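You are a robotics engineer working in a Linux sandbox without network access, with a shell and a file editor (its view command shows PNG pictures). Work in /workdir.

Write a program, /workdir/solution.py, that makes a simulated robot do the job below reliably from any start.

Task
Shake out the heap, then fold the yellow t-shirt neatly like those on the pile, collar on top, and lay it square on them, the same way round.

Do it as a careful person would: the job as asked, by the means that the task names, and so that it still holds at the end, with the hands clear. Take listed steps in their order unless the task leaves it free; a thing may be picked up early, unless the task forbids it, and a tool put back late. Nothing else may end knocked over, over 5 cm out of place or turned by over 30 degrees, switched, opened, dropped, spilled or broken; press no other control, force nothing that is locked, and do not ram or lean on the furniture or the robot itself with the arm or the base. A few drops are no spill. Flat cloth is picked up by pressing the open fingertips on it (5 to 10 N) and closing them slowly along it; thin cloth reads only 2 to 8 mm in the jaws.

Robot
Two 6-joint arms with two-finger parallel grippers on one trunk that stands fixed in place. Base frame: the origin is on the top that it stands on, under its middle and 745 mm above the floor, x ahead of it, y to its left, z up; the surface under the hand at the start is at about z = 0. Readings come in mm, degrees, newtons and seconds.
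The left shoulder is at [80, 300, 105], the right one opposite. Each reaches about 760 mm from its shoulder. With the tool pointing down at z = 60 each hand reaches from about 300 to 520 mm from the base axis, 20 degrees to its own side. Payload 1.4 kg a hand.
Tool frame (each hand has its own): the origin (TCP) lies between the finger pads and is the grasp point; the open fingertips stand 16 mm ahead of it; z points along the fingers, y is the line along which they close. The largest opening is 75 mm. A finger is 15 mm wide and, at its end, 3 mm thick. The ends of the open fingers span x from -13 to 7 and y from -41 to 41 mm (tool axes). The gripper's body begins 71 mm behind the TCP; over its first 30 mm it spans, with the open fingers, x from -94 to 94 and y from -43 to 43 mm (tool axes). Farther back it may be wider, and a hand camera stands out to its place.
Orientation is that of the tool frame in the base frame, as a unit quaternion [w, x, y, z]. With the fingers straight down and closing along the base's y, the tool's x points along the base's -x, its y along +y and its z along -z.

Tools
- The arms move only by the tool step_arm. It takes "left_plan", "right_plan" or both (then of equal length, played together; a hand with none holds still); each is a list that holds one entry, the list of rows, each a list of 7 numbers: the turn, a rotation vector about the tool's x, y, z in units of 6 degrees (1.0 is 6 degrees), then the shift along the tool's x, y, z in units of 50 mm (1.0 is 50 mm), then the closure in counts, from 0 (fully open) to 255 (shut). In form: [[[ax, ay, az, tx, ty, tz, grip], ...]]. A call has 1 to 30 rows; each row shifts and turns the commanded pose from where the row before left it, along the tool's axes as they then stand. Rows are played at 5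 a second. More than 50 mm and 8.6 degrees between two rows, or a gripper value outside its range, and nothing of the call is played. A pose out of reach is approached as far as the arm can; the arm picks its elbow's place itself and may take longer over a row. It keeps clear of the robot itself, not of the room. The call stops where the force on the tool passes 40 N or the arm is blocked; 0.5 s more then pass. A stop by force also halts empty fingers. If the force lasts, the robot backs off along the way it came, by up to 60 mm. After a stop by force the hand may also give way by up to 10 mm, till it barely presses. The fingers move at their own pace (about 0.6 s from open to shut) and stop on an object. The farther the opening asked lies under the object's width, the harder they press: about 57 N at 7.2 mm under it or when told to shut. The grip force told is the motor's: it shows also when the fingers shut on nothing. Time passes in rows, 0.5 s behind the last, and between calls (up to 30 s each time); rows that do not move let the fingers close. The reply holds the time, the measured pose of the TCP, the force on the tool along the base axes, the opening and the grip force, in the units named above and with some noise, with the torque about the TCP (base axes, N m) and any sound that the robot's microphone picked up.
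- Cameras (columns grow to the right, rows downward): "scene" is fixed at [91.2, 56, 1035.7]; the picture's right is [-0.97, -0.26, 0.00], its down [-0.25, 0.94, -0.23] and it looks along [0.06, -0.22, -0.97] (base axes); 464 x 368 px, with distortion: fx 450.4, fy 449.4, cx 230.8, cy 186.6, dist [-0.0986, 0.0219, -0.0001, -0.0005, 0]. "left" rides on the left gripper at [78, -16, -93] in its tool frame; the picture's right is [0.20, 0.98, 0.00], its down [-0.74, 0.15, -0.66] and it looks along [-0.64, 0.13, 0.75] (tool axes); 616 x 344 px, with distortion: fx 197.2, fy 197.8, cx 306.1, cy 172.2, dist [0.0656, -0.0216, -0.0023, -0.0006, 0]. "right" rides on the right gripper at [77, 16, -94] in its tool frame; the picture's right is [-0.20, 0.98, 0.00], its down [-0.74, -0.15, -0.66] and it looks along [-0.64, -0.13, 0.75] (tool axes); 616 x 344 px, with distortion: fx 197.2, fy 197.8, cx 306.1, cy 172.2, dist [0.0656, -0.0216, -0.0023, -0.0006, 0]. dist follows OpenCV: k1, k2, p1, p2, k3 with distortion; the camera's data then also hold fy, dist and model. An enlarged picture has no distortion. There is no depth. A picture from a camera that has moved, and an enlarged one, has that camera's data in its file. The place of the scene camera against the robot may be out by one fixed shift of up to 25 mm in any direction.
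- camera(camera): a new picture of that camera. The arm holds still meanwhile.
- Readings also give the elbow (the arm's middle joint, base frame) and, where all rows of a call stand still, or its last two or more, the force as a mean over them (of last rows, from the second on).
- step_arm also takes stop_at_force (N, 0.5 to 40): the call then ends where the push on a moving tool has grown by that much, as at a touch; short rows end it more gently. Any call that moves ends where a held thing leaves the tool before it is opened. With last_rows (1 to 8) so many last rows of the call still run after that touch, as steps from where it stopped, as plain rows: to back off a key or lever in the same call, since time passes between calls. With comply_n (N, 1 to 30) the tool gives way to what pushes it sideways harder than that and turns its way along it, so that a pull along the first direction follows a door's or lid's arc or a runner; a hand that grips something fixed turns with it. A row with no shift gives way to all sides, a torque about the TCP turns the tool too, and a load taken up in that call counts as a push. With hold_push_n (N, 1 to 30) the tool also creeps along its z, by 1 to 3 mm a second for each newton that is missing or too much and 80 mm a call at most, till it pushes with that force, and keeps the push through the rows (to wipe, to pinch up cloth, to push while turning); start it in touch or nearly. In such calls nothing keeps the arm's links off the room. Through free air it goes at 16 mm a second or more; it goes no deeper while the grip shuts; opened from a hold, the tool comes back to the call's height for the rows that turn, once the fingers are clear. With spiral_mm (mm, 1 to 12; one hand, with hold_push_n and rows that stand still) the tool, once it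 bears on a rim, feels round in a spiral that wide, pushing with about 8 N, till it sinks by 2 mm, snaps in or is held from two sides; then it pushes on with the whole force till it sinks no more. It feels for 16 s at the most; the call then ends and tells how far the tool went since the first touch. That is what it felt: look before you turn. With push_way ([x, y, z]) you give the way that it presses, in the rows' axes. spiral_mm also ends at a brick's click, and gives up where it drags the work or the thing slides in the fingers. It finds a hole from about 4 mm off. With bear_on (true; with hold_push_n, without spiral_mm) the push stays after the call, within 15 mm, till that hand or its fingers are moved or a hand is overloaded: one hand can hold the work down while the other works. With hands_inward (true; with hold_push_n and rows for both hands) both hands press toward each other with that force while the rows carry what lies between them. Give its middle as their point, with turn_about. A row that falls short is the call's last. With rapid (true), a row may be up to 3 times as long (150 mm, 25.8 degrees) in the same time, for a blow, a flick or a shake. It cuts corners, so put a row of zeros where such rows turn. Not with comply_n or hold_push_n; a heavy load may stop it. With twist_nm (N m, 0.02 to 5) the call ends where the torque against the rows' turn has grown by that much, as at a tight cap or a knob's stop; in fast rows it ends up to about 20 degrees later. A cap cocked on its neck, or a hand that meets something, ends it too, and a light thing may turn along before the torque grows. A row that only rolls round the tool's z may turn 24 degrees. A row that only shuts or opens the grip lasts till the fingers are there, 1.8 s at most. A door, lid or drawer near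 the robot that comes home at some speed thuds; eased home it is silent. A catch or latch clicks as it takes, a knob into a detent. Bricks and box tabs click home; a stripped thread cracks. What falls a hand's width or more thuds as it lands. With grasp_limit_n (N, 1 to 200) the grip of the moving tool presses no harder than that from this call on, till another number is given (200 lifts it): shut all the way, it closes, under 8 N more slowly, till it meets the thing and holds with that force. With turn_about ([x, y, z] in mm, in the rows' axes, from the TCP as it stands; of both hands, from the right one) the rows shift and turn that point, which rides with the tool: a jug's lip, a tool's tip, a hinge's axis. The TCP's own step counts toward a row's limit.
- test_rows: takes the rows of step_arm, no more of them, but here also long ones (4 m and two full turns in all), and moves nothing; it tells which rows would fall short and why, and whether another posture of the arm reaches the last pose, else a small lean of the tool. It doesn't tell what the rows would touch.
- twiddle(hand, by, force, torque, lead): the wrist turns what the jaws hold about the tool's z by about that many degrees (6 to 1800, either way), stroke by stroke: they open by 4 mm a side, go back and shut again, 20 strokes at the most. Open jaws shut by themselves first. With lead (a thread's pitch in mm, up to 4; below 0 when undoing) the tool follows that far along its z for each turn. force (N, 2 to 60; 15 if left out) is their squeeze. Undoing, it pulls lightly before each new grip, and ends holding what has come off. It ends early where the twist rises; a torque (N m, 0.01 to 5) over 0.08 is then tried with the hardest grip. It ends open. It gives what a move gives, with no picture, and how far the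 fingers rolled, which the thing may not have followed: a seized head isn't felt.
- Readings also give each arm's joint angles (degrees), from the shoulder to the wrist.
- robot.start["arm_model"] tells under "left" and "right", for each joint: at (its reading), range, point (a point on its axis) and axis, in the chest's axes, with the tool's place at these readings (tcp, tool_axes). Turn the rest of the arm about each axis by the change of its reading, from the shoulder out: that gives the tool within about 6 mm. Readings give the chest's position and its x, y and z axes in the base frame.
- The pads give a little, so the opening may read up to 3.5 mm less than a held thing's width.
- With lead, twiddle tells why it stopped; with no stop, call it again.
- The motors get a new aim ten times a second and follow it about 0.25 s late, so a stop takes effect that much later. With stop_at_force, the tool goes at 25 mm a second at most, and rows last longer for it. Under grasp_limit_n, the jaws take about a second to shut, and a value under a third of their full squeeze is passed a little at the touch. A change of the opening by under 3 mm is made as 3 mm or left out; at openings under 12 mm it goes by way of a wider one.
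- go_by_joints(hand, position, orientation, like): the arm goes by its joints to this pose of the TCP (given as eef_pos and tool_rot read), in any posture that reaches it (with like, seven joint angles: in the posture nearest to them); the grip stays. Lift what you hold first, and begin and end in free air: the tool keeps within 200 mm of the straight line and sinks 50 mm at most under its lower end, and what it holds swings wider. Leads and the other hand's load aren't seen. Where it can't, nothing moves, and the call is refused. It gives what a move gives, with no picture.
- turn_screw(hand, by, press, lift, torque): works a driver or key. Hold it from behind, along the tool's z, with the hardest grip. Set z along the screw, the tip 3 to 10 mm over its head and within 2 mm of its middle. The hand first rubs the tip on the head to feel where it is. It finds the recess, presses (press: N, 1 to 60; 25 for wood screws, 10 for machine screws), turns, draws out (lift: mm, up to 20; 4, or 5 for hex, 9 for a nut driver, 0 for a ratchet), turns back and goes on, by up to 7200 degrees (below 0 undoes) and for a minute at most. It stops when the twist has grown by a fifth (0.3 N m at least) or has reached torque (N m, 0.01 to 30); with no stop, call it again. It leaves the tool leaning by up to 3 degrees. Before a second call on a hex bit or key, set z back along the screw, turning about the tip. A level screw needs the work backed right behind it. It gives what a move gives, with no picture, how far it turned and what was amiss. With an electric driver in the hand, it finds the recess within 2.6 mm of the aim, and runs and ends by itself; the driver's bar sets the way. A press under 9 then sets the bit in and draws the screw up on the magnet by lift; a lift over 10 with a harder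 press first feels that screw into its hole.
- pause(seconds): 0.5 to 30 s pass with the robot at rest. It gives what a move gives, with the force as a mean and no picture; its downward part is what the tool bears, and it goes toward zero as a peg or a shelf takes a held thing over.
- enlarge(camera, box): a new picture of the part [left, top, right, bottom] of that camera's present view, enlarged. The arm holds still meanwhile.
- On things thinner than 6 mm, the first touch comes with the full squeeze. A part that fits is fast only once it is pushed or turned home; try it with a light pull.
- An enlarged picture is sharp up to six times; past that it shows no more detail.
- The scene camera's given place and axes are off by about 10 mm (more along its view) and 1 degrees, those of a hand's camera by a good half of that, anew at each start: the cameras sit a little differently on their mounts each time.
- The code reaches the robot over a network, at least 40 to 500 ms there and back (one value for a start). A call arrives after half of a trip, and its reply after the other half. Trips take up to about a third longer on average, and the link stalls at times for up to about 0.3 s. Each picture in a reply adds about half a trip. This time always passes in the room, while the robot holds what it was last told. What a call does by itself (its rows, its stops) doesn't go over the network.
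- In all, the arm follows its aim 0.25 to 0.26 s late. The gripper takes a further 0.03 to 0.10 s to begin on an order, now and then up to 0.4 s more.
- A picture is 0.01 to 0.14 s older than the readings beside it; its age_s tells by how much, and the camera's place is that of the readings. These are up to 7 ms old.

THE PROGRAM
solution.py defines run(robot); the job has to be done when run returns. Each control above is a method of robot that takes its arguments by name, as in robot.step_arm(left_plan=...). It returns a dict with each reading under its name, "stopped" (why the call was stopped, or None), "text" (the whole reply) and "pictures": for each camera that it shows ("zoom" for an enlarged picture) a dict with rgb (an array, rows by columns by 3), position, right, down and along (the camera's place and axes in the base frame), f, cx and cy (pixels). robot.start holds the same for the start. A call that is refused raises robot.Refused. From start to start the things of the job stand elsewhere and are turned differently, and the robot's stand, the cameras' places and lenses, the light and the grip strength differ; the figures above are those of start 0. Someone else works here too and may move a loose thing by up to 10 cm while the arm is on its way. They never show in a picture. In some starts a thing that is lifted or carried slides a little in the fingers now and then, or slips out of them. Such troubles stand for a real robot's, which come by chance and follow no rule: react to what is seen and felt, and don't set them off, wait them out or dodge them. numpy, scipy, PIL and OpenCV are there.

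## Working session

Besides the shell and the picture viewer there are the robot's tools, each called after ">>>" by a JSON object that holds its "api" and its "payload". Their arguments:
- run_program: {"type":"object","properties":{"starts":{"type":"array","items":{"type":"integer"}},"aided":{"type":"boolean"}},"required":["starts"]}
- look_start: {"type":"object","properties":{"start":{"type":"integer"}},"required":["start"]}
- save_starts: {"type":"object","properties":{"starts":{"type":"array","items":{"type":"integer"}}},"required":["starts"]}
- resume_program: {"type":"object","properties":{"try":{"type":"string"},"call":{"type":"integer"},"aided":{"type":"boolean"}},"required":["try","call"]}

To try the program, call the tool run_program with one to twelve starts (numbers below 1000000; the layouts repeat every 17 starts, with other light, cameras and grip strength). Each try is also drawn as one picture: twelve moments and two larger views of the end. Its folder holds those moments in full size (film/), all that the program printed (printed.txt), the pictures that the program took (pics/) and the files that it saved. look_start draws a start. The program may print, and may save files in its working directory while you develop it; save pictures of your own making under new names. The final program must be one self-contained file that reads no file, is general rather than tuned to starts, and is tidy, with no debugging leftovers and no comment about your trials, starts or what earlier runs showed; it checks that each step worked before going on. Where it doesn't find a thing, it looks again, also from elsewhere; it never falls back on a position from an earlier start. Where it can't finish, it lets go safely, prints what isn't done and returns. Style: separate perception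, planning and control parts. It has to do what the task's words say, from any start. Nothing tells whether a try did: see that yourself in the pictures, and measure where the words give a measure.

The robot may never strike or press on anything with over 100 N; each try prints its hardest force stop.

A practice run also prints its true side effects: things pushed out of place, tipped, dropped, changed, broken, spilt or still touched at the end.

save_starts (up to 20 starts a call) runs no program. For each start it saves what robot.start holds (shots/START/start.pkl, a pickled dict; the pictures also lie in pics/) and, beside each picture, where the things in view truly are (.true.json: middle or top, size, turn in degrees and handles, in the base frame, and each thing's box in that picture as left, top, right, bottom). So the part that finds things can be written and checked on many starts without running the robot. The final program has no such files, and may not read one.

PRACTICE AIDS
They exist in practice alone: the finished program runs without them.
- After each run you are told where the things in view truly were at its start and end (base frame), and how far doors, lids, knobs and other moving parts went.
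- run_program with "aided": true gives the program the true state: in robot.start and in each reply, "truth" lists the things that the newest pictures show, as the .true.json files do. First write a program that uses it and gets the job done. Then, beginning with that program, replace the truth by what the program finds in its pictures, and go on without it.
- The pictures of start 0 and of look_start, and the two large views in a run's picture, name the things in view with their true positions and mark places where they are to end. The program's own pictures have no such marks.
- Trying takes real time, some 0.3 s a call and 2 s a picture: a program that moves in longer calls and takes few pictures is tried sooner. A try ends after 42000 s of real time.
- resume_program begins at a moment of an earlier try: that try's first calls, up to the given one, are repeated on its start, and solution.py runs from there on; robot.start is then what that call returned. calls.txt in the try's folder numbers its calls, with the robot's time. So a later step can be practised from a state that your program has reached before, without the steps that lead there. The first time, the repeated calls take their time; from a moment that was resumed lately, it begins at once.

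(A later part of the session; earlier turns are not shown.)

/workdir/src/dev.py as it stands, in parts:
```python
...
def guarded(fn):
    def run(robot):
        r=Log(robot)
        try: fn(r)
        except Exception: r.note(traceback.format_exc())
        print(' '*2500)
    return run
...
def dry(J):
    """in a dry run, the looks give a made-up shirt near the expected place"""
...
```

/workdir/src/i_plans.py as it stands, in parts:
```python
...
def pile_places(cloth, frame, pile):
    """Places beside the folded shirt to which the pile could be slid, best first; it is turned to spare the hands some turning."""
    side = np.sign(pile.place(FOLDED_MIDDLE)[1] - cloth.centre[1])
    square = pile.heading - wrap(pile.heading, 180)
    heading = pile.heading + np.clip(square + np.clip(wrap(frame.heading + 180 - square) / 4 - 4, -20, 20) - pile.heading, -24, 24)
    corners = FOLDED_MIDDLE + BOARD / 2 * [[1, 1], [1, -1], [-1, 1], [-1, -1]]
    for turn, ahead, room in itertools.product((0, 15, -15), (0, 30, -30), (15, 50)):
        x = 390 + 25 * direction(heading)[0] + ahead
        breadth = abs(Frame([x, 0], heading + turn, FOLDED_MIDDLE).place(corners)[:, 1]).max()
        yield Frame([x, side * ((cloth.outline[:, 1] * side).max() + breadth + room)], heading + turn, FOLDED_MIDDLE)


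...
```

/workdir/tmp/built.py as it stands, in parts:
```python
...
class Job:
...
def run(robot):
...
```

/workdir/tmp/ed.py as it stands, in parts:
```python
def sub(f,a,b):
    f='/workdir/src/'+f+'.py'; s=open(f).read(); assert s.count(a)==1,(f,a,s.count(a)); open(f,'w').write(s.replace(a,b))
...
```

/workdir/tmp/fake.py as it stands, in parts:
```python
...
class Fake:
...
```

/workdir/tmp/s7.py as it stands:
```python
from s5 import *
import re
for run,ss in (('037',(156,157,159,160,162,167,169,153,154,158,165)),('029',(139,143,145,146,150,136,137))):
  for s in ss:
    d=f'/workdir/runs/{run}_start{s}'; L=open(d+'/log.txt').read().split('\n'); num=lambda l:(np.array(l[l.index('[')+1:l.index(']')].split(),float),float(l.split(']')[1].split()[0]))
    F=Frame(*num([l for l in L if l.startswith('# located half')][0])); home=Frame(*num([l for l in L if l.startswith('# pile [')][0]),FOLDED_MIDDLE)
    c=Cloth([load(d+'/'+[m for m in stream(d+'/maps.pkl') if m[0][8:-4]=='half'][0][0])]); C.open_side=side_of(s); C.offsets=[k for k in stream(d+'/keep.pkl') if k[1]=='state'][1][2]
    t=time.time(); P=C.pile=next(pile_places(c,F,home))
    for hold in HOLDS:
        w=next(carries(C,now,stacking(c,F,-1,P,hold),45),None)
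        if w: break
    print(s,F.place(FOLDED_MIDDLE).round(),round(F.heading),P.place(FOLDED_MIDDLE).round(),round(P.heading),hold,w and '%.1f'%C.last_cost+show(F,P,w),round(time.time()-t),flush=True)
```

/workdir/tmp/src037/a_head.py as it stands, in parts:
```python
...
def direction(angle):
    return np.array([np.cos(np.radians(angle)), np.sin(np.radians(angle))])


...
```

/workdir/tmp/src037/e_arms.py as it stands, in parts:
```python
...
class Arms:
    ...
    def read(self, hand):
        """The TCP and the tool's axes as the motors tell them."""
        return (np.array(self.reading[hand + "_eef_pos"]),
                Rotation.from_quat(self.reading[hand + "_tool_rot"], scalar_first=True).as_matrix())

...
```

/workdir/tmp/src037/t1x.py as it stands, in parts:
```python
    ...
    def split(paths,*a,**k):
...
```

```bash
cd /workdir; cat src/h_moves.py; cat tmp/devbuild.py; cat tmp/build.py; cat src/dev.py
```

```text
from f_station import *
# =============================================================================
# Control: handling the cloth and the pile
# =============================================================================

PILE_PRESS, TABLE_PRESS, STUCK = 25.0, 5.0, 14.0


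def stiffness(hand, point):
    """How many newtons the fingertips press for each mm that they are aimed below the table."""
    return np.interp(np.linalg.norm(point[:2] - foot(hand)), [170, 260, 350, 450, 560], [4.5, 2.8, 2.4, 1.8, 1.0])


class Handler:
    """Pinches cloth, and hangs, lays and carries it; slides the pile."""

    def __init__(self, station):
        self.station, self.arms, self.cell = station, station.arms, station.cell
        self.alarmed = False

    def press(self, poses, force, opening=None):
        """Sets the fingertips down at these poses, pressing with about that force."""
        arms, stiff = self.arms, {hand: stiffness(hand, p) for hand, p in poses.items()}
        paths = {hand: np.vstack([arms.now[hand], (arms.now[hand] + p) / 2, p + np.c_[[14, 5, 2 - force / stiff[hand]]] * UP])
                 for hand, p in poses.items()}
        for _ in range(4):
            with contextlib.suppress(Bumped):
                arms.play(paths, opening)
            amiss = {hand: force - arms.force(hand)[2] for hand in poses}
            paths = {hand: arms.now[hand] - np.c_[[0, min(0.8 * lack / stiff[hand], 6)]] * UP
                     for hand, lack in amiss.items() if not -5 < lack < 3.5}
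            if not paths:
                return

    def hover(self, poses, opening, height=135.0):
        """Brings the hands over these poses."""
        for paths in approach(self.cell, self.arms.now, poses, height):
            self.arms.play(paths, opening)

    def lag(self, hand, grip):
        """How far the fingertips trail their aim in the direction of the grip's sweep, as a shift that would make up for it."""
        aim = self.arms.now[hand]
        inward = -grip.sense(aim[3]) * direction(aim[3] + 90)
        return (tips_of(aim) - tips_of(self.arms.measured(hand)))[:2] @ inward, np.r_[inward, np.zeros(4)]

    def shut(self, grips, paths, opening):
        """Shuts the fingers along the paths; where the sweeping one sticks to the table, it is eased until it slides."""
        arms, scoops = self.arms, [hand for hand in paths if grips[hand].sweep]
        paths = {hand: path - path[0] + arms.now[hand] for hand, path in paths.items()}
        before = {hand: self.lag(hand, grips[hand])[0] for hand in scoops}
        arms.play({hand: path[:3] for hand, path in paths.items()}, {hand: opening[hand] * CLOSING[1:3, 0] for hand in paths})
        for _ in range(3):
            easing = {}
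            for hand in scoops:
                lag, inward = self.lag(hand, grips[hand])
                short = lag - before[hand] - (arms.now[hand] - paths[hand][2]) @ inward
                self.station.robot.note('mid', hand, round(before[hand], 1), round(lag, 1), 'short', round(short, 1), arms.force(hand), arms.gap(hand))  # DEV
                if short > STUCK:
                    rise = 0.35 * max(arms.force(hand)[2], 6) / stiffness(hand, arms.now[hand])
                    easing[hand] = arms.now[hand] + np.c_[[0, 0.7, 1]] * rise * UP + np.c_[[0, 0, 0.4]] * short * inward
            if not easing:
                break
            arms.play(easing)
        fade = np.linspace(1, [0, 0, 0.5, 0, 0, 0], len(CLOSING) - 2)
        arms.play({hand: path[2:] + fade * (arms.now[hand] - path[2]) for hand, path in paths.items()},
                  {hand: opening[hand] * CLOSING[3:, 0] for hand in paths})

    def pinch(self, grips, closed):
        """Closes the fingers along the table; a hand that gets too few layers tries once more, farther in."""
        arms, hands = self.arms, list(grips)
        paths = {hand: grip.closing(closed[hand]) for hand, grip in grips.items()}
        opening = {hand: grip.width(closed[hand]) for hand, grip in grips.items()}
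        middle = np.mean([grip.point for grip in grips.values()], 0)
        for force in (11.0, 13.0):
            landing = {hand: paths[hand][0] for hand in hands}
            if force > 11:
                arms.grip({hand: max(arms.gap(hand), 12.0) for hand in hands})
                self.station.rise(hands, 25.0)
                self.hover(landing, opening, 0.0)
            self.press(landing, force)
            with contextlib.suppress(Bumped):
                self.shut(grips, {hand: paths[hand] for hand in hands}, opening)
            for hand in hands:
                grip, lag = grips[hand], self.lag(hand, grips[hand])[0]
                self.station.robot.note('pinched', hand, type(grip).__name__, round(grip.opening), 'lag', round(lag, 1), 'gap', arms.gap(hand), tips_of(arms.measured(hand)) - np.r_[grip.point, 0])  # DEV
                inward = 4 * unit(middle - grip.point) - 5 * grip.outward
                more_dip = np.clip((12 - lag) / 4, -2.5, 2.5) * (grip.dip > 0)
                paths[hand] = grip.closing(closed[hand] + np.r_[inward, np.zeros(4)], more_dip)
                opening[hand] += 12.0
            hands = [hand for hand in hands if not arms.holds(hand) or arms.gap(hand) < grips[hand].gap]
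            if not hands:
                return
        if any(not arms.holds(hand) or arms.gap(hand) < 0.6 * grips[hand].gap for hand in hands):
            with contextlib.suppress(Slipped):
                self.station.rise(grips, 14.0)
            self.let_go({hand: grip.outward for hand, grip in grips.items()}, gently=True)
            raise Missed("the fingers did not catch the cloth")

    def take(self, ways, cloth):
        """Makes the pinch of the first of these ways that the hands can get to, and gives that way."""
        for way in ways:
            grips, closed = way[:2]
            try:
                self.hover({hand: grip.closing(closed[hand])[0] for hand, grip in grips.items()},
                           {hand: grip.width(closed[hand]) for hand, grip in grips.items()})
            except NoWay:
                continue
            self.alarmed = not self.alarmed and cloth.has_left(self.station.scene())
            if self.alarmed:
                raise Missed("the shirt has been moved")
            self.station.robot.note('take', closed, {h: p[-1] for h, p in way[2].items()})  # DEV
            self.pinch(grips, closed)
            self.station.robot.probe('pinched', closed)  # DEV
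            return way
        raise NoWay("the hands cannot get to the cloth")

    def let_go(self, ways, gently=False):
        """Opens the fingers so that only the one on the given side moves, strokes the cloth down that way, and lifts them.

        Done `gently`, the stroke is shorter and climbs, so that it does not push what lies underneath.
        """
        arms = self.arms
        slipped = [arms.gap(hand) for hand in ways]  # DEV
        self.station.robot.probe('held', ways, True)  # DEV
        for opening in (38 if gently else 48, 34, 20, 8):
            keys = {hand: leaving(arms.now[hand], way, opening, 10.0 * gently) for hand, way in ways.items()}
            opened = {hand: np.linspace(arms.now[hand], poses[0], 4) for hand, poses in keys.items()}
            paths = self.cell.rows({**arms.now, **{hand: poses[0] for hand, poses in keys.items()}},
                                   {hand: poses[1:] for hand, poses in keys.items()}, (), 22.0, 20.0)
            if paths and self.cell.worst_strain(arms.now, opened) < 1.3:
                break
        arms.play(opened, {hand: max(opening, 30) * np.array([0.4, 0.75, 1.0]) + arms.gap(hand) for hand in ways})
        self.station.robot.note('opened', opening, slipped)  # DEV
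        self.station.robot.probe('opened', ways)  # DEV
        if paths:
            arms.play(paths)
        else:
            self.station.rise(ways)

    def put_down(self):
        """Lowers what the hands may still hold, and lets go of it."""
        arms = self.arms
        hands = list(filter(arms.holds, SIDE))
        if not hands:
            return
        if max(arms.now[hand][2] for hand in hands) > 150:
            with contextlib.suppress(NoWay):
                self.station.park([hand for hand in SIDE if hand not in hands])
            with contextlib.suppress(NoWay, Slipped):
                arms.play(draping(self.cell, arms.now, hands))
        with contextlib.suppress(Slipped):
            self.station.rise(hands, min(PILE_TOP + 50 - min(arms.now[hand][2] for hand in hands), -1.0))
        arms.grip({hand: 40.0 for hand in hands})
        self.station.rise(hands)

    def carry(self, options, cloth, pace=45.0, gently=False):
        """Makes the first set of simultaneous moves that can be made; if the cloth slips, it is taken back to where it lay."""
        grips, _, paths, courses = self.take((way for moves in options for way in carries(self.cell, self.arms.now, moves, pace)), cloth)
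        better = {hand: corrected(path, grips[hand], courses[hand], tips_of(self.arms.measured(hand))[:2]) for hand, path in paths.items()}
        for share in (1.0, 0.5):
            blend = {hand: path + share * (better[hand] - path) for hand, path in paths.items()}
            if self.cell.worst_strain(self.arms.now, blend) < 1.5:
                paths = blend
                self.station.robot.note('corrected', share, {h: (better[h] - p)[-1, :2] for h, p in paths.items()})  # DEV
                break
        try:
            self.arms.play(paths)
        except (Slipped, Bumped) as trouble:
            with contextlib.suppress(Slipped, Bumped):
                self.arms.play(self.arms.way_back)
            self.let_go({hand: grip.outward for hand, grip in grips.items()}, gently=True)
            raise Missed(trouble)
        self.let_go({hand: unit(course[-1, :2] - course[-2, :2]) for hand, course in courses.items()}, gently)

    def stretch(self, hang, widest):
        """Draws the raised hands apart until the cloth is taut."""
        hang.span = widest
        with contextlib.suppress(NoWay):
            self.arms.move(sequence(hang.aloft(*hang.top)), pace=10, stop_at_force=7)
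        left, right = (tips_of(self.arms.measured(hand)) for hand in SIDE)
        hang.span = np.linalg.norm(left - right) - 12

    def shake_out(self, pairs, cloth, lay):
        """Holds the cloth up by the first pair of grips that can be made, shakes it and lays it out."""
        ways = (way for grips in pairs for way in lifts(self.cell, self.arms.now, grips, lay.widest))
        _, _, paths, hang = self.take(ways, cloth)
        try:
            self.arms.play(paths)
            if lay.widest:
                self.stretch(hang, lay.widest)
            self.station.robot.note('span', hang.span)  # DEV
            self.arms.play(hang.laying(self.arms.now, lay))
        except Setback as trouble:
            self.put_down()
            raise Slipped(trouble)
        self.let_go({hand: direction(lay.stroke * side) for hand, side in SIDE.items()})

    def drag(self, hand, path):
        """Presses the open fingers on the pile and takes it along the path, making up for the arm's give; tells where it got to."""
        arms = self.arms
        self.hover({hand: path[0]}, {hand: OPEN}, 190.0)
        with contextlib.suppress(Bumped):
            arms.play({hand: np.linspace(arms.now[hand], path[0], 4)})
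            arms.play({hand: np.vstack([np.tile(path[0], (7, 1)), path])}, hold_push_n=PILE_PRESS)
            for _ in range(2):
                lag = path[-1, :2] - arms.measured(hand)[:2]
                if np.linalg.norm(lag) > 10:
                    self.push_by(hand, lag)
            self.push_by(hand, arms.measured(hand)[:2] - arms.now[hand][:2])
        reached = tips_of(arms.measured(hand))[:2]
        self.station.rise([hand], 65.0)
        arms.settle(hand)
        return reached

    def push_by(self, hand, shift):
        shares = np.linspace(0, 1, 2 + int(np.linalg.norm(shift) / 15))[:, None]
        self.arms.play({hand: self.arms.now[hand] + shares * np.r_[shift, np.zeros(4)]}, hold_push_n=PILE_PRESS)

    def push(self, hand, path, way):
        """Slides the shut fingertips along the table, pressing harder when they ride up, and takes them back before they rise."""
        arms = self.arms
        self.hover({hand: path[0] + 70 * UP}, {hand: 0.0}, 190.0)
        self.press({hand: path[0]}, TABLE_PRESS + 2)
        self.station.robot.note('down', tips_of(arms.measured(hand)), arms.force(hand))  # DEV
        level = min(tips_of(arms.measured(hand))[2], 2.0)
        with contextlib.suppress(Bumped):
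            for first in range(0, len(path) - 1, 5):
                part, risen = path[first:first + 6], np.clip(tips_of(arms.measured(hand))[2] - level - 1, 0, 4)
                self.station.robot.note('part', tips_of(arms.measured(hand)), arms.force(hand))  # DEV
                sinking = np.minimum(np.arange(len(part)), 1)[:, None] * risen * UP
                arms.play({hand: part - part[0] + arms.now[hand] - sinking}, hold_push_n=float(TABLE_PRESS + risen))
        self.station.robot.note('pushed', tips_of(arms.measured(hand)), tips_of(path[-1]), arms.measured(hand)[3:], path[-1, 3:], arms.force(hand))  # DEV
        self.station.robot.probe('pushed', [hand])  # DEV
        arms.play({hand: arms.now[hand] + np.c_[[0, 15, 35, 45]] * np.r_[-way, 0.4, 0, 0, 0]})
        self.station.rise([hand], 100.0)
        arms.settle(hand)
# devbuild.py 'V-dict source' : self-contained dev solution.py
import re,sys
order='a_head b_sight g_shirt c_reach d_calib i_plans e_arms f_station h_moves j_job'.split()
s='\n\n\n'.join('\n'.join(l for l in open(f'/workdir/src/{m}.py').read().split('\n') if not re.match(r'from [a-z]_\w+ import \*',l)).strip('\n') for m in order)
s=s.replace('def run(robot):','def run_job(robot):')
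d=open('/workdir/src/dev.py').read()
d=d[:d.index('def dry(J):')]+'def dry(J): pass\n'+d[d.index('def things(robot):'):]
d=d.replace('import b_sight\n','b_sight=ME\n').replace('import cv2,j_job as j\n','j=ME\n')
s+="\n\nME=type('M',(),{'__getattr__':lambda s,n:globals()[n]})()\n"+d+"\ndef run(robot):\n    V.clear(); n=start_no(); V.update("+sys.argv[1]+")\n    guarded(run_job)(robot)\n"
compile(s,'solution','exec'); open('/workdir/solution.py','w').write(s); print(s.count('\n'),'lines')
# build.py [out] -> one tidy file
import re,sys
order='a_head b_sight g_shirt c_reach d_calib i_plans e_arms f_station h_moves j_job'.split()
parts=[]
for m in order:
    L=[l for l in open(f'/workdir/src/{m}.py').read().split('\n') if not l.endswith('# DEV') and not re.match(r'from [a-z]_\w+ import \*',l)]
    parts.append('\n'.join(L).strip('\n'))
s='\n\n\n'.join(parts)+'\n'
assert 'V[' not in s and 'DEV' not in s and '.note(' not in s
compile(s,'solution','exec'); open(sys.argv[1] if len(sys.argv)>1 else '/workdir/tmp/built.py','w').write(s); print(s.count('\n'),'lines; longest',max(map(len,s.split('\n'))))
import os,time,json,pickle,sys,traceback
import numpy as np
np.set_printoptions(precision=1,suppress=True,linewidth=220)
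def start_no():
    import re
    return int(re.search(r'start(\d+)',os.getcwd()).group(1))
class Log:
    """wraps robot: logs every call to log.txt"""
    def __init__(s,robot):
        s._r=robot; s.start=robot.start; s.Refused=robot.Refused; s.t0=time.time(); s.n=0; s.f=open('log.txt','w'); s.truth=robot.start.get('truth'); s.recs=open('recs.pkl','wb')
    def note(s,*a):
        print('#',*a,file=s.f,flush=True)
    def keep(s,*a):
        with open('keep.pkl','ab') as f: pickle.dump((s.n,)+a,f)
    def show(s,name,rgb,marks=(),lines=()):
        import cv2
        name=name or s.name
        im=np.ascontiguousarray(rgb[120:,420:1380][::-1,::-1,::-1]); cv2.imwrite(f'map_{s.n:03d}_{name}.png',im)
        with open('maps.pkl','ab') as f: pickle.dump((f'map_{s.n:03d}_{name}.png',marks,lines,s.truth),f)
    probing=False; name='x'; stage='0'
    def trace(s): s.note(traceback.format_exc())
    def job(s,J):
        import b_sight
        s.scene_probe=lambda name: s.show('p'+s.stage,b_sight.TableMap([J.station.scene()]).rgb); dry(J)
    def things(s): return things(s)
    def close_ups(s,J,name='above'):
        import cv2,j_job as j
        c=J.pile.place(j.FOLDED_MIDDLE); h=J.pile_hand
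        try:
            v=J.station.view_from_above(h,c,125.); s.keep('view',name,vars(v))
            cv2.imwrite(f'probe_6_{name}.jpg',v.rgb[...,::-1]); name=='above' and J.station.stand_clear(h)
        except j.Setback: pass
    def probe(s,name,hands,scene=False):
        if not s.probing or s.stage=='1': return
        import cv2
        for h in hands:
            im=s.camera(camera=h)['pictures'][h]['rgb']; cv2.imwrite(f'probe_{s.stage}_{name}_{h}.jpg',im[...,::-1])
        if scene: s.scene_probe(name)
    def __getattr__(s,name):
        fn=getattr(s._r,name)
        def call(**kw):
            r=fn(**kw); s.n+=1
            o=f"{s.n} {name} real={time.time()-s.t0:.0f} t={r.get('time_s')} "+' '.join(f'{k}={len(v[0]) if k.endswith("plan") else v}' for k,v in kw.items())
            for h in ('left','right'):
                if h+'_plan' in kw and h+'_eef_pos' in r:
                    o+=f" | {h[0]} {np.round(r[h+'_eef_pos'],1).tolist()} F={np.round(r[h+'_contact_force']).astype(int).tolist()} gap={r[h+'_finger_gap']}"
            if r.get('stopped'): o+=' STOP '+r['stopped'][:90]
            ex=[l for l in r['text'].split('\n') if not l.startswith(('left_','right_','left joints','right joints','hardest','stops so','chest','time_s','taken','stopped')) and 'times' not in l]
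            if ex: o+=' TEXT '+'; '.join(ex)
            if r.get('truth') and r.get('pictures'):
                s.truth=r['truth']
                for t in r['truth']:
                    if 'yellow' in t['name']: o+=f" TRUE own={np.array(t['own_corners']).astype(int).tolist()} neck={np.array(t['neck']).astype(int).tolist()} open={t['lies_open']} top={t['top_z']}"
            print(o,file=s.f,flush=True)
            pickle.dump((s.n,name,kw,{k:v for k,v in r.items() if k!='pictures'}),s.recs); s.recs.flush()
            return r
        return call
    def shirt(s):
        return [t for t in s.truth if 'yellow' in t['name']][0]
def guarded(fn):
    def run(robot):
        r=Log(robot)
        try: fn(r)
        except Exception: r.note(traceback.format_exc())
        print(' '*2500)
    return run
def stream(f):
    f=open(f,'rb'); o=[]
    while True:
        try:o.append(pickle.load(f))
        except EOFError: return o
def dry(J):
    """in a dry run, the looks give a made-up shirt near the expected place"""
    if 'tmp' not in os.getcwd(): return
    sys.path.insert(0,'/workdir/tmp'); import lm,j_job as j
    rng=np.random.default_rng(start_no()); g=lm.side_of(start_no())
    t=[t for t in J.station.robot.start['truth'] if 'pink' in t['name']] or [dict(centre=[55,583],yaw=-104)]; home=j.Frame(np.array(t[0]['centre'][:2]),t[0]['yaw']+90,j.FOLDED_MIDDLE)
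    flips=[0]
    def jog(F,k=1): return j.Frame(F.place([200,0])+rng.normal(0,8*k,2),F.heading+rng.normal(0,2.5*k),[200,0])
    def locate(points,guess,*a):
        name=J.station.robot.name; J.shape=points; flips[0]+=name=='flank'
        J.station.park(); J.frame=jog(guess,.2 if a else 1); J.cloth=lm.synth(j.pattern() if name=='flank' else j.pattern(end=295) if points is j.SKIRT else points if np.ptp(points[:,0])<350 else j.pattern([k for k in (1,-1) if (points[:,1]*k).max()<120]),J.frame,name=='hem' and (g>0)^(flips[0]%2==1)); J.station.robot.note('located',name); J.fit=.95; return .95
    def see_top(place):
        abs(place[1])<380 and J.station.stand_clear(J.pile_hand); (abs(place[1])>380 or start_no()%2) and J.station.view_from_above(J.pile_hand,place); return lm.synth(j.FOLDED,jog(J.pile,.3) if J.pile else home,True)
    J.station.robot.scene_probe=lambda n:0; j.match=lambda c,p,guess,*a:(jog(guess,.4),.9); j.find_skirt=lambda c,f:f
    J.locate=locate; J.see_top=see_top; j.Cloth.has_left=lambda *a:False; j.Calibration.add_survey=lambda *a:0
    import f_station; j.patch_in=f_station.patch_in=lambda v,*a:(2e4*(v.position[1]*g>0),home.place(j.FOLDED_MIDDLE))
def things(robot):
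    return [(t['name'][7:10],*t['centre'][:2],t.get('yaw',t.get('top_z'))) for t in robot.truth or []]
```

```bash
cd /workdir; cd tmp; cat s5.py; time python s7.py
```

```text
from lm import *
import i_plans
from i_plans import *
now={h:park_pose(h) for h in SIDE}
C=Cell(); C.open_side=1
def show(F,P,w):
    g,c,p,_=w; o=''
    for h in sorted(c,key=lambda h:-F.local(c[h][:2])[1]):
        e=p[h][-1]
        o+=' | %s skew %4.0f lean %s -> %4.0f lean %s'%(h[0],wrap(c[h][3]+90-F.heading,180),turned(c[h][4:],-F.heading).round(),wrap(e[3]+90-P.heading,180),turned(e[4:],-P.heading-180).round())
    return o
if __name__=='__main__':
  F=Frame(np.array([305,-115]),-87,FOLDED_MIDDLE); c=synth(FOLDED,F)
  for span in (135,150):
    for hd,x,y in ((-4,415,140),(10,415,150),(20,415,160),(20,385,160),(30,400,170)):
      for lim in (45,9,0):
        P=C.pile=Frame([x,y],hd,FOLDED_MIDDLE); M=stacking(c,F,P,span); M[0][0].slack=(-lim,27)
        w=next(carries(C,now,M,45),None)
        print(span,hd,x,lim,w and '%.1f'%C.last_cost+show(F,P,w),flush=True)
156 [ 305. -118.] -90 [414. 157.] 18 (144, 27, 0) 11.6 | r skew    0 lean [14.  4.] ->    9 lean [-46. -19.] | l skew   27 lean [-7. 46.] ->  -18 lean [-39.  34.] 10
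157 [ 310. -109.] -93 [414. 164.] 18 (144, 27, 0) 11.5 | r skew    0 lean [14.  4.] ->    9 lean [-46. -19.] | l skew   27 lean [-7. 46.] ->  -18 lean [-24.  37.] 16
159 [ 339. -105.] -80 [413. 179.] 20 (135, 27, 18) 9.4 | r skew  -18 lean [20. 15.] ->   36 lean [-40.  25.] | l skew    9 lean [ 7. 46.] ->   -9 lean [-11.  46.] 40
160 [ 281. -117.] -86 [414. 164.] 19 (144, 27, 9) 9.1 | r skew   -9 lean [15.  2.] ->    9 lean [-46. -19.] | l skew   27 lean [-3. 39.] ->  -18 lean [-39.  34.] 7
162 [ 336. -116.] -89 [415. 144.] 10 (144, 9, 9) 10.7 | r skew   -9 lean [16. 10.] ->   36 lean [-40.  25.] | l skew    9 lean [ 7. 46.] ->  -18 lean [-19.  52.] 4
167 [ 315. -105.] -85 [414. 174.] 20 (144, 27, 0) 10.8 | r skew    0 lean [14.  4.] ->    9 lean [-46. -19.] | l skew   18 lean [ 0. 46.] ->   -9 lean [-29.  33.] 13
169 [299. -93.] -88 [414. 187.] 17 (135, 27, 18) 9.7 | r skew  -18 lean [20. 15.] ->   27 lean [-50.  24.] | l skew   27 lean [-3. 39.] ->  -18 lean [-19.  52.] 17
153 [488.  25.] 6 [ 365. -199.] -183 (135, 9, 9) 9.4 | l skew   -9 lean [  9. -38.] ->   -9 lean [ 11. -46.] | r skew    9 lean [12. 14.] ->  -18 lean [ 9. 27.] 0
154 [446. -31.] -6 [ 365. -257.] -182 (135, 9, 9) 11.3 | l skew   -9 lean [  9. -38.] ->   -9 lean [ 29. -49.] | r skew    9 lean [12. 14.] ->  -27 lean [13. 25.] 0
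158 [432. -20.] -10 [ 365. -259.] -186 (120, 45, 45) 11.9 | l skew   -9 lean [  9. -38.] ->   -9 lean [ 29. -49.] | r skew    9 lean [12. 14.] ->  -27 lean [ 9. 18.] 82
165 [464.  -9.] 6 [ 365. -236.] 177 (135, 9, 9) 10.1 | l skew   -9 lean [  9. -38.] ->    9 lean [ 25. -41.] | r skew    9 lean [12. 14.] ->  -18 lean [ 9. 27.] 0
139 [ 329. -112.] -83 [414. 171.] 19 (144, 9, 9) 9.9 | r skew   -9 lean [16. 10.] ->    9 lean [-46. -19.] | l skew    9 lean [ 7. 46.] ->   -0 lean [-34.  36.] 7
143 [ 325. -112.] -85 [414. 382.] 20 (120, 45, 45) None 37
145 [ 311. -118.] -86 [415. 144.] 9 (144, 27, 0) 11.6 | r skew    0 lean [14.  4.] ->   18 lean [-42. -26.] | l skew   18 lean [ 0. 46.] ->   -9 lean [-29.  33.] 1
146 [ 316. -121.] -86 [414. 368.] 20 (120, 45, 45) None 31
150 [ 306. -105.] -94 [414. 173.] 17 (144, 27, 0) 12.5 | r skew    9 lean [14.  6.] ->    9 lean [-46. -19.] | l skew   27 lean [-7. 46.] ->  -27 lean [-21.  33.] 8
136 [422.  -4.] 3 [ 365. -227.] -183 (135, 9, 9) 10.7 | l skew    0 lean [ 14. -36.] ->    0 lean [ 18. -44.] | r skew    9 lean [12. 14.] ->  -27 lean [ 9. 18.] 0
137 [428. -22.] -10 [ 365. -258.] -183 (135, 9, 9) 11.5 | l skew   -9 lean [  9. -38.] ->   -9 lean [ 29. -49.] | r skew    9 lean [12. 14.] ->  -27 lean [13. 25.] 0
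real	4m42.925s
user	4m32.188s
sys	0m0.821s
```

```bash
cd /workdir/tmp; cat ed.py; python - <<'E'
from ed import *
sub('i_plans','x = 390 + 25 * direction(heading)[0] + ahead','x = 378 + 13 * direction(heading)[0] + ahead')
E
sed -i 's/(139,143,145,146,150,136,137)/(139,145,150,137)/; s/153,154,158,165/158/' s7.py; time python s7.py
```

```text
def sub(f,a,b):
    f='/workdir/src/'+f+'.py'; s=open(f).read(); assert s.count(a)==1,(f,a,s.count(a)); open(f,'w').write(s.replace(a,b))
def part(f,a,b,new):
    f='/workdir/src/'+f+'.py'; s=open(f).read(); i=s.index(a); j=s.index(b,i) if b else len(s); open(f,'w').write(s[:i]+new+s[j:])
156 [ 305. -118.] -90 [390. 157.] 18 (144, 27, 0) 11.9 | r skew    0 lean [14.  4.] ->    9 lean [-44. -27.] | l skew   27 lean [-7. 46.] ->  -18 lean [-42.  26.] 10
157 [ 310. -109.] -93 [390. 164.] 18 (144, 27, 0) 11.7 | r skew    0 lean [14.  4.] ->    9 lean [-44. -27.] | l skew   27 lean [-7. 46.] ->  -18 lean [-42.  26.] 17
159 [ 339. -105.] -80 [390. 179.] 20 (144, 9, 9) 12.9 | l skew    9 lean [ 17. -17.] ->  -27 lean [ 5. 11.] | r skew  -18 lean [25. 30.] ->    0 lean [-48. -28.] 8
160 [ 281. -117.] -86 [390. 164.] 19 (144, 27, 9) 9.4 | r skew   -9 lean [15.  2.] ->    9 lean [-44. -27.] | l skew   27 lean [-3. 39.] ->  -27 lean [-41.  25.] 5
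162 [ 336. -116.] -89 [391. 144.] 10 (144, 9, 9) 11.5 | r skew   -9 lean [16. 10.] ->   18 lean [-42. -26.] | l skew    9 lean [ 7. 46.] ->   -0 lean [-34.  28.] 3
167 [ 315. -105.] -85 [390. 174.] 20 (144, 27, 0) 10.9 | r skew    0 lean [14.  4.] ->    9 lean [-46. -19.] | l skew   18 lean [ 0. 46.] ->   -9 lean [-29.  33.] 9
169 [299. -93.] -88 [390. 187.] 17 (135, 27, 18) 10.0 | r skew  -18 lean [20. 15.] ->   36 lean [-36.  19.] | l skew   27 lean [-3. 39.] ->  -18 lean [-4. 47.] 13
158 [432. -20.] -10 [ 365. -259.] -186 (120, 45, 45) 11.9 | l skew   -9 lean [  9. -38.] ->   -9 lean [ 29. -49.] | r skew    9 lean [12. 14.] ->  -27 lean [ 9. 18.] 72
139 [ 329. -112.] -83 [390. 171.] 19 (144, 9, 9) 10.1 | r skew   -9 lean [16. 10.] ->   27 lean [-32.  24.] | l skew    9 lean [ 7. 46.] ->   -9 lean [-11.  46.] 6
145 [ 311. -118.] -86 [391. 144.] 9 (144, 27, 0) 11.8 | r skew    0 lean [14.  4.] ->   18 lean [-42. -26.] | l skew   18 lean [ 0. 46.] ->  -18 lean [-26.  30.] 9
150 [ 306. -105.] -94 [390. 173.] 17 (144, 27, 0) 13.1 | r skew    9 lean [14.  6.] ->   18 lean [-42. -26.] | l skew   27 lean [-7. 46.] ->  -18 lean [-26.  30.] 15
137 [428. -22.] -10 [ 365. -258.] -183 (135, 9, 9) 11.5 | l skew   -9 lean [  9. -38.] ->   -9 lean [ 29. -49.] | r skew    9 lean [12. 14.] ->  -27 lean [13. 25.] 0
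real	2m52.015s
user	2m49.710s
sys	0m0.545s
```

```bash
cd /workdir/tmp; python - <<'E'
from ed import *
sub('i_plans','x = 378 + 13 * direction(heading)[0] + ahead','x = 390 + 25 * direction(heading)[0] + ahead')
E
cd /workdir; cat tmp/dry.sh; cat tmp/sol_dev.py; cp tmp/sol_dev.py solution.py; time bash tmp/dry.sh 0 1 2 3 4 5 6 7 8 9 10 11 12 13 14 15 16
```

```text
cd /workdir; a=("$@"); n=$(( (${#a[@]}+1)/2 )); (python tmp/fake.py ${a[@]:0:n} > tmp/o1.txt 2>&1 & python tmp/fake.py ${a[@]:n} > tmp/o2.txt 2>&1; wait); cat tmp/o1.txt tmp/o2.txt | cut -c1-330
for s in "$@"; do grep -v "lies folded\|^ *$" tmp/f_start$s/out.txt | sed "s/^/$s /" | cut -c1-200; done
import sys; sys.path.insert(0,'/workdir/src')
import j_job
from dev import *
def run(robot):
    j_job.V.clear(); j_job.V.update(hangs=6,once=1)
    guarded(j_job.run)(robot)
0 sim 302.2 cpu 20.8 []
1 sim 319.0 cpu 25.0 []
2 sim 289.6 cpu 19.3 []
3 sim 353.6 cpu 35.2 []
4 sim 351.6 cpu 66.8 []
5 sim 306.6 cpu 22.3 []
6 sim 330.4 cpu 91.8 []
7 sim 322.2 cpu 100.1 []
8 sim 301.6 cpu 19.3 []
9 sim 355.8 cpu 61.0 []
10 sim 353.0 cpu 66.2 []
11 sim 321.8 cpu 22.9 []
12 sim 309.6 cpu 23.5 []
13 sim 334.8 cpu 24.2 []
14 sim 378.2 cpu 62.2 []
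15 sim 300.2 cpu 25.6 []
16 sim 354.2 cpu 51.0 []
real	6m41.704s
user	11m54.911s
sys	0m6.926s
```

```bash
cd /workdir; rm -rf tmp/src038; cp -r src tmp/src038; python tmp/devbuild.py 'hangs=6,once=1'; python - <<'E'
import importlib.util
sp=importlib.util.spec_from_file_location('s','/workdir/solution.py'); m=importlib.util.module_from_spec(sp); sp.loader.exec_module(m); print(m.run, m.ME.FOLDED_MIDDLE)
E
tail -30 solution.py; cat tmp/fake.py | head -80; df -h /workdir | tail -1; free -m
```

```text
2418 lines
<function run at 0x7f9aedb40720> [323.5   0. ]
            if ex: o+=' TEXT '+'; '.join(ex)
            if r.get('truth') and r.get('pictures'):
                s.truth=r['truth']
                for t in r['truth']:
                    if 'yellow' in t['name']: o+=f" TRUE own={np.array(t['own_corners']).astype(int).tolist()} neck={np.array(t['neck']).astype(int).tolist()} open={t['lies_open']} top={t['top_z']}"
            print(o,file=s.f,flush=True)
            pickle.dump((s.n,name,kw,{k:v for k,v in r.items() if k!='pictures'}),s.recs); s.recs.flush()
            return r
        return call
    def shirt(s):
        return [t for t in s.truth if 'yellow' in t['name']][0]
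def guarded(fn):
    def run(robot):
        r=Log(robot)
        try: fn(r)
        except Exception: r.note(traceback.format_exc())
        print(' '*2500)
    return run
def stream(f):
    f=open(f,'rb'); o=[]
    while True:
        try:o.append(pickle.load(f))
        except EOFError: return o
def dry(J): pass
def things(robot):
    return [(t['name'][7:10],*t['centre'][:2],t.get('yaw',t.get('top_z'))) for t in robot.truth or []]

def run(robot):
    V.clear(); n=start_no(); V.update(hangs=6,once=1)
    guarded(run_job)(robot)
import sys,os,pickle,json,time,importlib.util,numpy as np
from scipy.spatial.transform import Rotation
class Fake:
    class Refused(Exception): pass
    def __init__(s,n):
        n=n if os.path.exists(f'/workdir/shots/{n}') else n%17
        s.start=pickle.load(open(f'/workdir/shots/{n}/start.pkl','rb')); s.start['truth']=json.load(open(f'/workdir/shots/{n}/pics/000_scene.true.json'))['things']; s.r=dict(s.start); s.r['text']=''
    def step_arm(s,rapid=False,**kw):
        s.r=dict(s.r); s.r['pictures']={}; s.r['stopped']=None
        for h in ('left','right'):
            if h+'_plan' not in kw: continue
            p=np.array(s.r[h+'_eef_pos']);R=Rotation.from_quat(s.r[h+'_tool_rot'],scalar_first=True); rows=np.array(kw[h+'_plan'][0]); assert len(rows)<=30
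            for w in rows:
                assert np.linalg.norm(w[:3])*6<=8.6*(3 if rapid else 1) and np.linalg.norm(w[3:6])<=(3 if rapid else 1),w
                p=p+R.apply(w[3:6]*50);R=R*Rotation.from_rotvec(w[:3]*6,degrees=True)
            if 'stop_at_force' in kw and (p+R.apply([0,0,16]))[2]<0: p[2]-=(p+R.apply([0,0,16]))[2]-1; s.r['stopped']='stopped in row 3'
            s.r[h+'_eef_pos']=p.tolist();s.r[h+'_tool_rot']=R.as_quat(scalar_first=True).tolist();s.r[h+'_finger_gap']=max(5,round(75*(1-w[6]/255),1))
            s.r[h+'_contact_force']=[0,0,max(0,3*(-(p+R.apply([0,0,16]))[2]))]
        s.r['time_s']=round(s.r['time_s']+0.6+0.2*len(rows),1); return s.r
    def go_by_joints(s,**k): return s.r
    def pause(s,seconds): return s.r
    def camera(s,camera): return dict(text='',stopped=None,truth=s.start['truth'],pictures={camera:s.start['pictures'][camera]})
    def enlarge(s,camera,box): return dict(text='',stopped=None,truth=s.start['truth'],pictures={'zoom':s.start['pictures'][camera]})
if __name__=='__main__':
    sp=importlib.util.spec_from_file_location('sol','/workdir/solution.py');m=importlib.util.module_from_spec(sp);sp.loader.exec_module(m)
    for n in map(int,sys.argv[1:]):
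        d=f'/workdir/tmp/f_start{n}';os.system('rm -rf '+d);os.makedirs(d,exist_ok=True);os.chdir(d);f=Fake(n);t=time.time()
        so=sys.stdout;sys.stdout=open('out.txt','w');m.run(f);sys.stdout=so
        L=open('log.txt').read(); print(n,'sim',f.r['time_s'],'cpu',round(time.time()-t,1),[l.strip()[:110] for l in L.strip().split('\n') if 'solution.py' in l or 'Error' in l or 'etback' in l])
/dev/vda        252G  7.2G   75G   9% /
               total        used        free      shared  buff/cache   available
Mem:            3984         360        3323          13         563        3624
Swap:              0           0           0
```

```bash
cd /workdir; python - <<'E'
import ast,collections
t=ast.parse(open('solution.py').read()); c=collections.Counter()
for n in t.body:
    if isinstance(n,(ast.FunctionDef,ast.ClassDef)): c[n.name]+=1
    elif isinstance(n,ast.Assign):
        for x in n.targets:
            for y in ast.walk(x):
                if isinstance(y,ast.Name): c[y.id]+=1
print([k for k,v in c.items() if v>1])
E
timeout 500 python tmp/fake.py 3; tail -25 tmp/f_start3/log.txt | cut -c1-200
```

```text
[]
3 sim 6.6 cpu 1.7 ['File "/workdir/solution.py", line 2334, in run_job', 'File "/workdir/solution.py", line 2309, in do', 'File "/workdir/solution.py", line 2050, in prepare', 'File "/workdir/solution.py", line 1726, in spot_pile', 'raise Setback("the pile is nowhere to be seen")', 'sol.Setback: the pile is nowhere to be seen']
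3 camera real=0 t=None camera=right TEXT  TRUE own=[[205, 37, 2], [259, -38, 2], [296, -54, 1], [203, 104, 1]] neck=[372, 50, 2] open=0.2 top=73.0
# spotted {'left': (0.0, None), 'right': (0.0, None)}
4 step_arm real=1 t=3.6 left_plan=1 right_plan=1 rapid=True | l [360.0, 310.0, 150.0] F=[0, 0, 0] gap=75.0 | r [360.0, -310.0, 150.0] F=[0, 0, 0] gap=75.0 TEXT 
5 camera real=1 t=None camera=left TEXT  TRUE own=[[205, 37, 2], [259, -38, 2], [296, -54, 1], [203, 104, 1]] neck=[372, 50, 2] open=0.2 top=73.0
6 camera real=1 t=None camera=right TEXT  TRUE own=[[205, 37, 2], [259, -38, 2], [296, -54, 1], [203, 104, 1]] neck=[372, 50, 2] open=0.2 top=73.0
# spotted {'left': (0.0, None), 'right': (0.0, None)}
7 step_arm real=1 t=5.0 left_plan=4 right_plan=4 rapid=True | l [380.0, 280.0, 150.0] F=[0, 0, 0] gap=75.0 | r [380.0, -280.0, 150.0] F=[0, 0, 0] gap=75.0 TEXT 
8 camera real=1 t=None camera=left TEXT  TRUE own=[[205, 37, 2], [259, -38, 2], [296, -54, 1], [203, 104, 1]] neck=[372, 50, 2] open=0.2 top=73.0
9 camera real=1 t=None camera=right TEXT  TRUE own=[[205, 37, 2], [259, -38, 2], [296, -54, 1], [203, 104, 1]] neck=[372, 50, 2] open=0.2 top=73.0
# spotted {'left': (0.0, None), 'right': (0.0, None)}
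# Traceback (most recent call last):
  File "/workdir/solution.py", line 2334, in run_job
    part()
    ~~~~^^
  File "/workdir/solution.py", line 2309, in do
    self.prepare()
    ~~~~~~~~~~~~^^
  File "/workdir/solution.py", line 2050, in prepare
    self.pile_hand, glimpsed = self.station.spot_pile()
                               ~~~~~~~~~~~~~~~~~~~~~~^^
  File "/workdir/solution.py", line 1726, in spot_pile
    raise Setback("the pile is nowhere to be seen")
sol.Setback: the pile is nowhere to be seen

10 step_arm real=2 t=6.6 left_plan=5 right_plan=5 rapid=True | l [450.0, 310.0, 120.0] F=[0, 0, 0] gap=75.0 | r [450.0, -310.0, 120.0] F=[0, 0, 0] gap=75.0 TEXT 
```

```bash
cd /workdir; cat > tmp/drybuilt.py <<'E'
# drybuilt.py FILE starts : dry run of a merged (dev or tidy) build with made-up looks
import sys,os,time,importlib.util,inspect
sys.path[:0]=['/workdir/tmp','/workdir/src']
import fake,dev,lm
sp=importlib.util.spec_from_file_location('sol',sys.argv[1]);m=importlib.util.module_from_spec(sp);sp.loader.exec_module(m)
for k in ('j_job','f_station'): sys.modules[k]=m
tidy=not hasattr(m,'run_job')
if tidy:
    init=m.Job.__init__
    def hook(J,robot):
        init(J,robot); dev.dry(J)
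        for k,name in dict(hang_by_tips='cuff',hang_by_hem='hem',hang_by_flank='flank',fold_sides='side').items():
            def wrap(f=getattr(J,k),name=name):
                def g(*a): robot.name=name; return f(*a)
                return g
            setattr(J,k,wrap())
    m.Job.__init__=hook; run=dev.guarded(m.run)
else: m.dry=dev.dry; run=m.run
for n in map(int,sys.argv[2:]):
    d=f'/workdir/tmp/f_start{n}';os.system('rm -rf '+d);os.makedirs(d);os.chdir(d);f=fake.Fake(n);t=time.time()
    so=sys.stdout;sys.stdout=open('out.txt','w');run(f);sys.stdout.close();sys.stdout=so
    L=open('log.txt').read(); print(n,'sim',f.r['time_s'],'cpu',round(time.time()-t,1),open('out.txt').read().strip(),[l.strip()[:110] for l in L.strip().split('\n') if 'File "' in l or 'Error' in l or 'etback' in l])
E
python tmp/build.py; (python tmp/drybuilt.py /workdir/solution.py 0 3 & python tmp/drybuilt.py /workdir/tmp/built.py 1 9; wait)
```

```text
2273 lines; longest 139
1 sim 431.6 cpu 80.8 The shirt lies folded on the pile. []
9 sim 364.8 cpu 29.9 The shirt lies folded on the pile. []
0 sim 460.6 cpu 104.0 The shirt lies folded on the pile. []
3 sim 366.6 cpu 77.4 The shirt lies folded on the pile. []
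```

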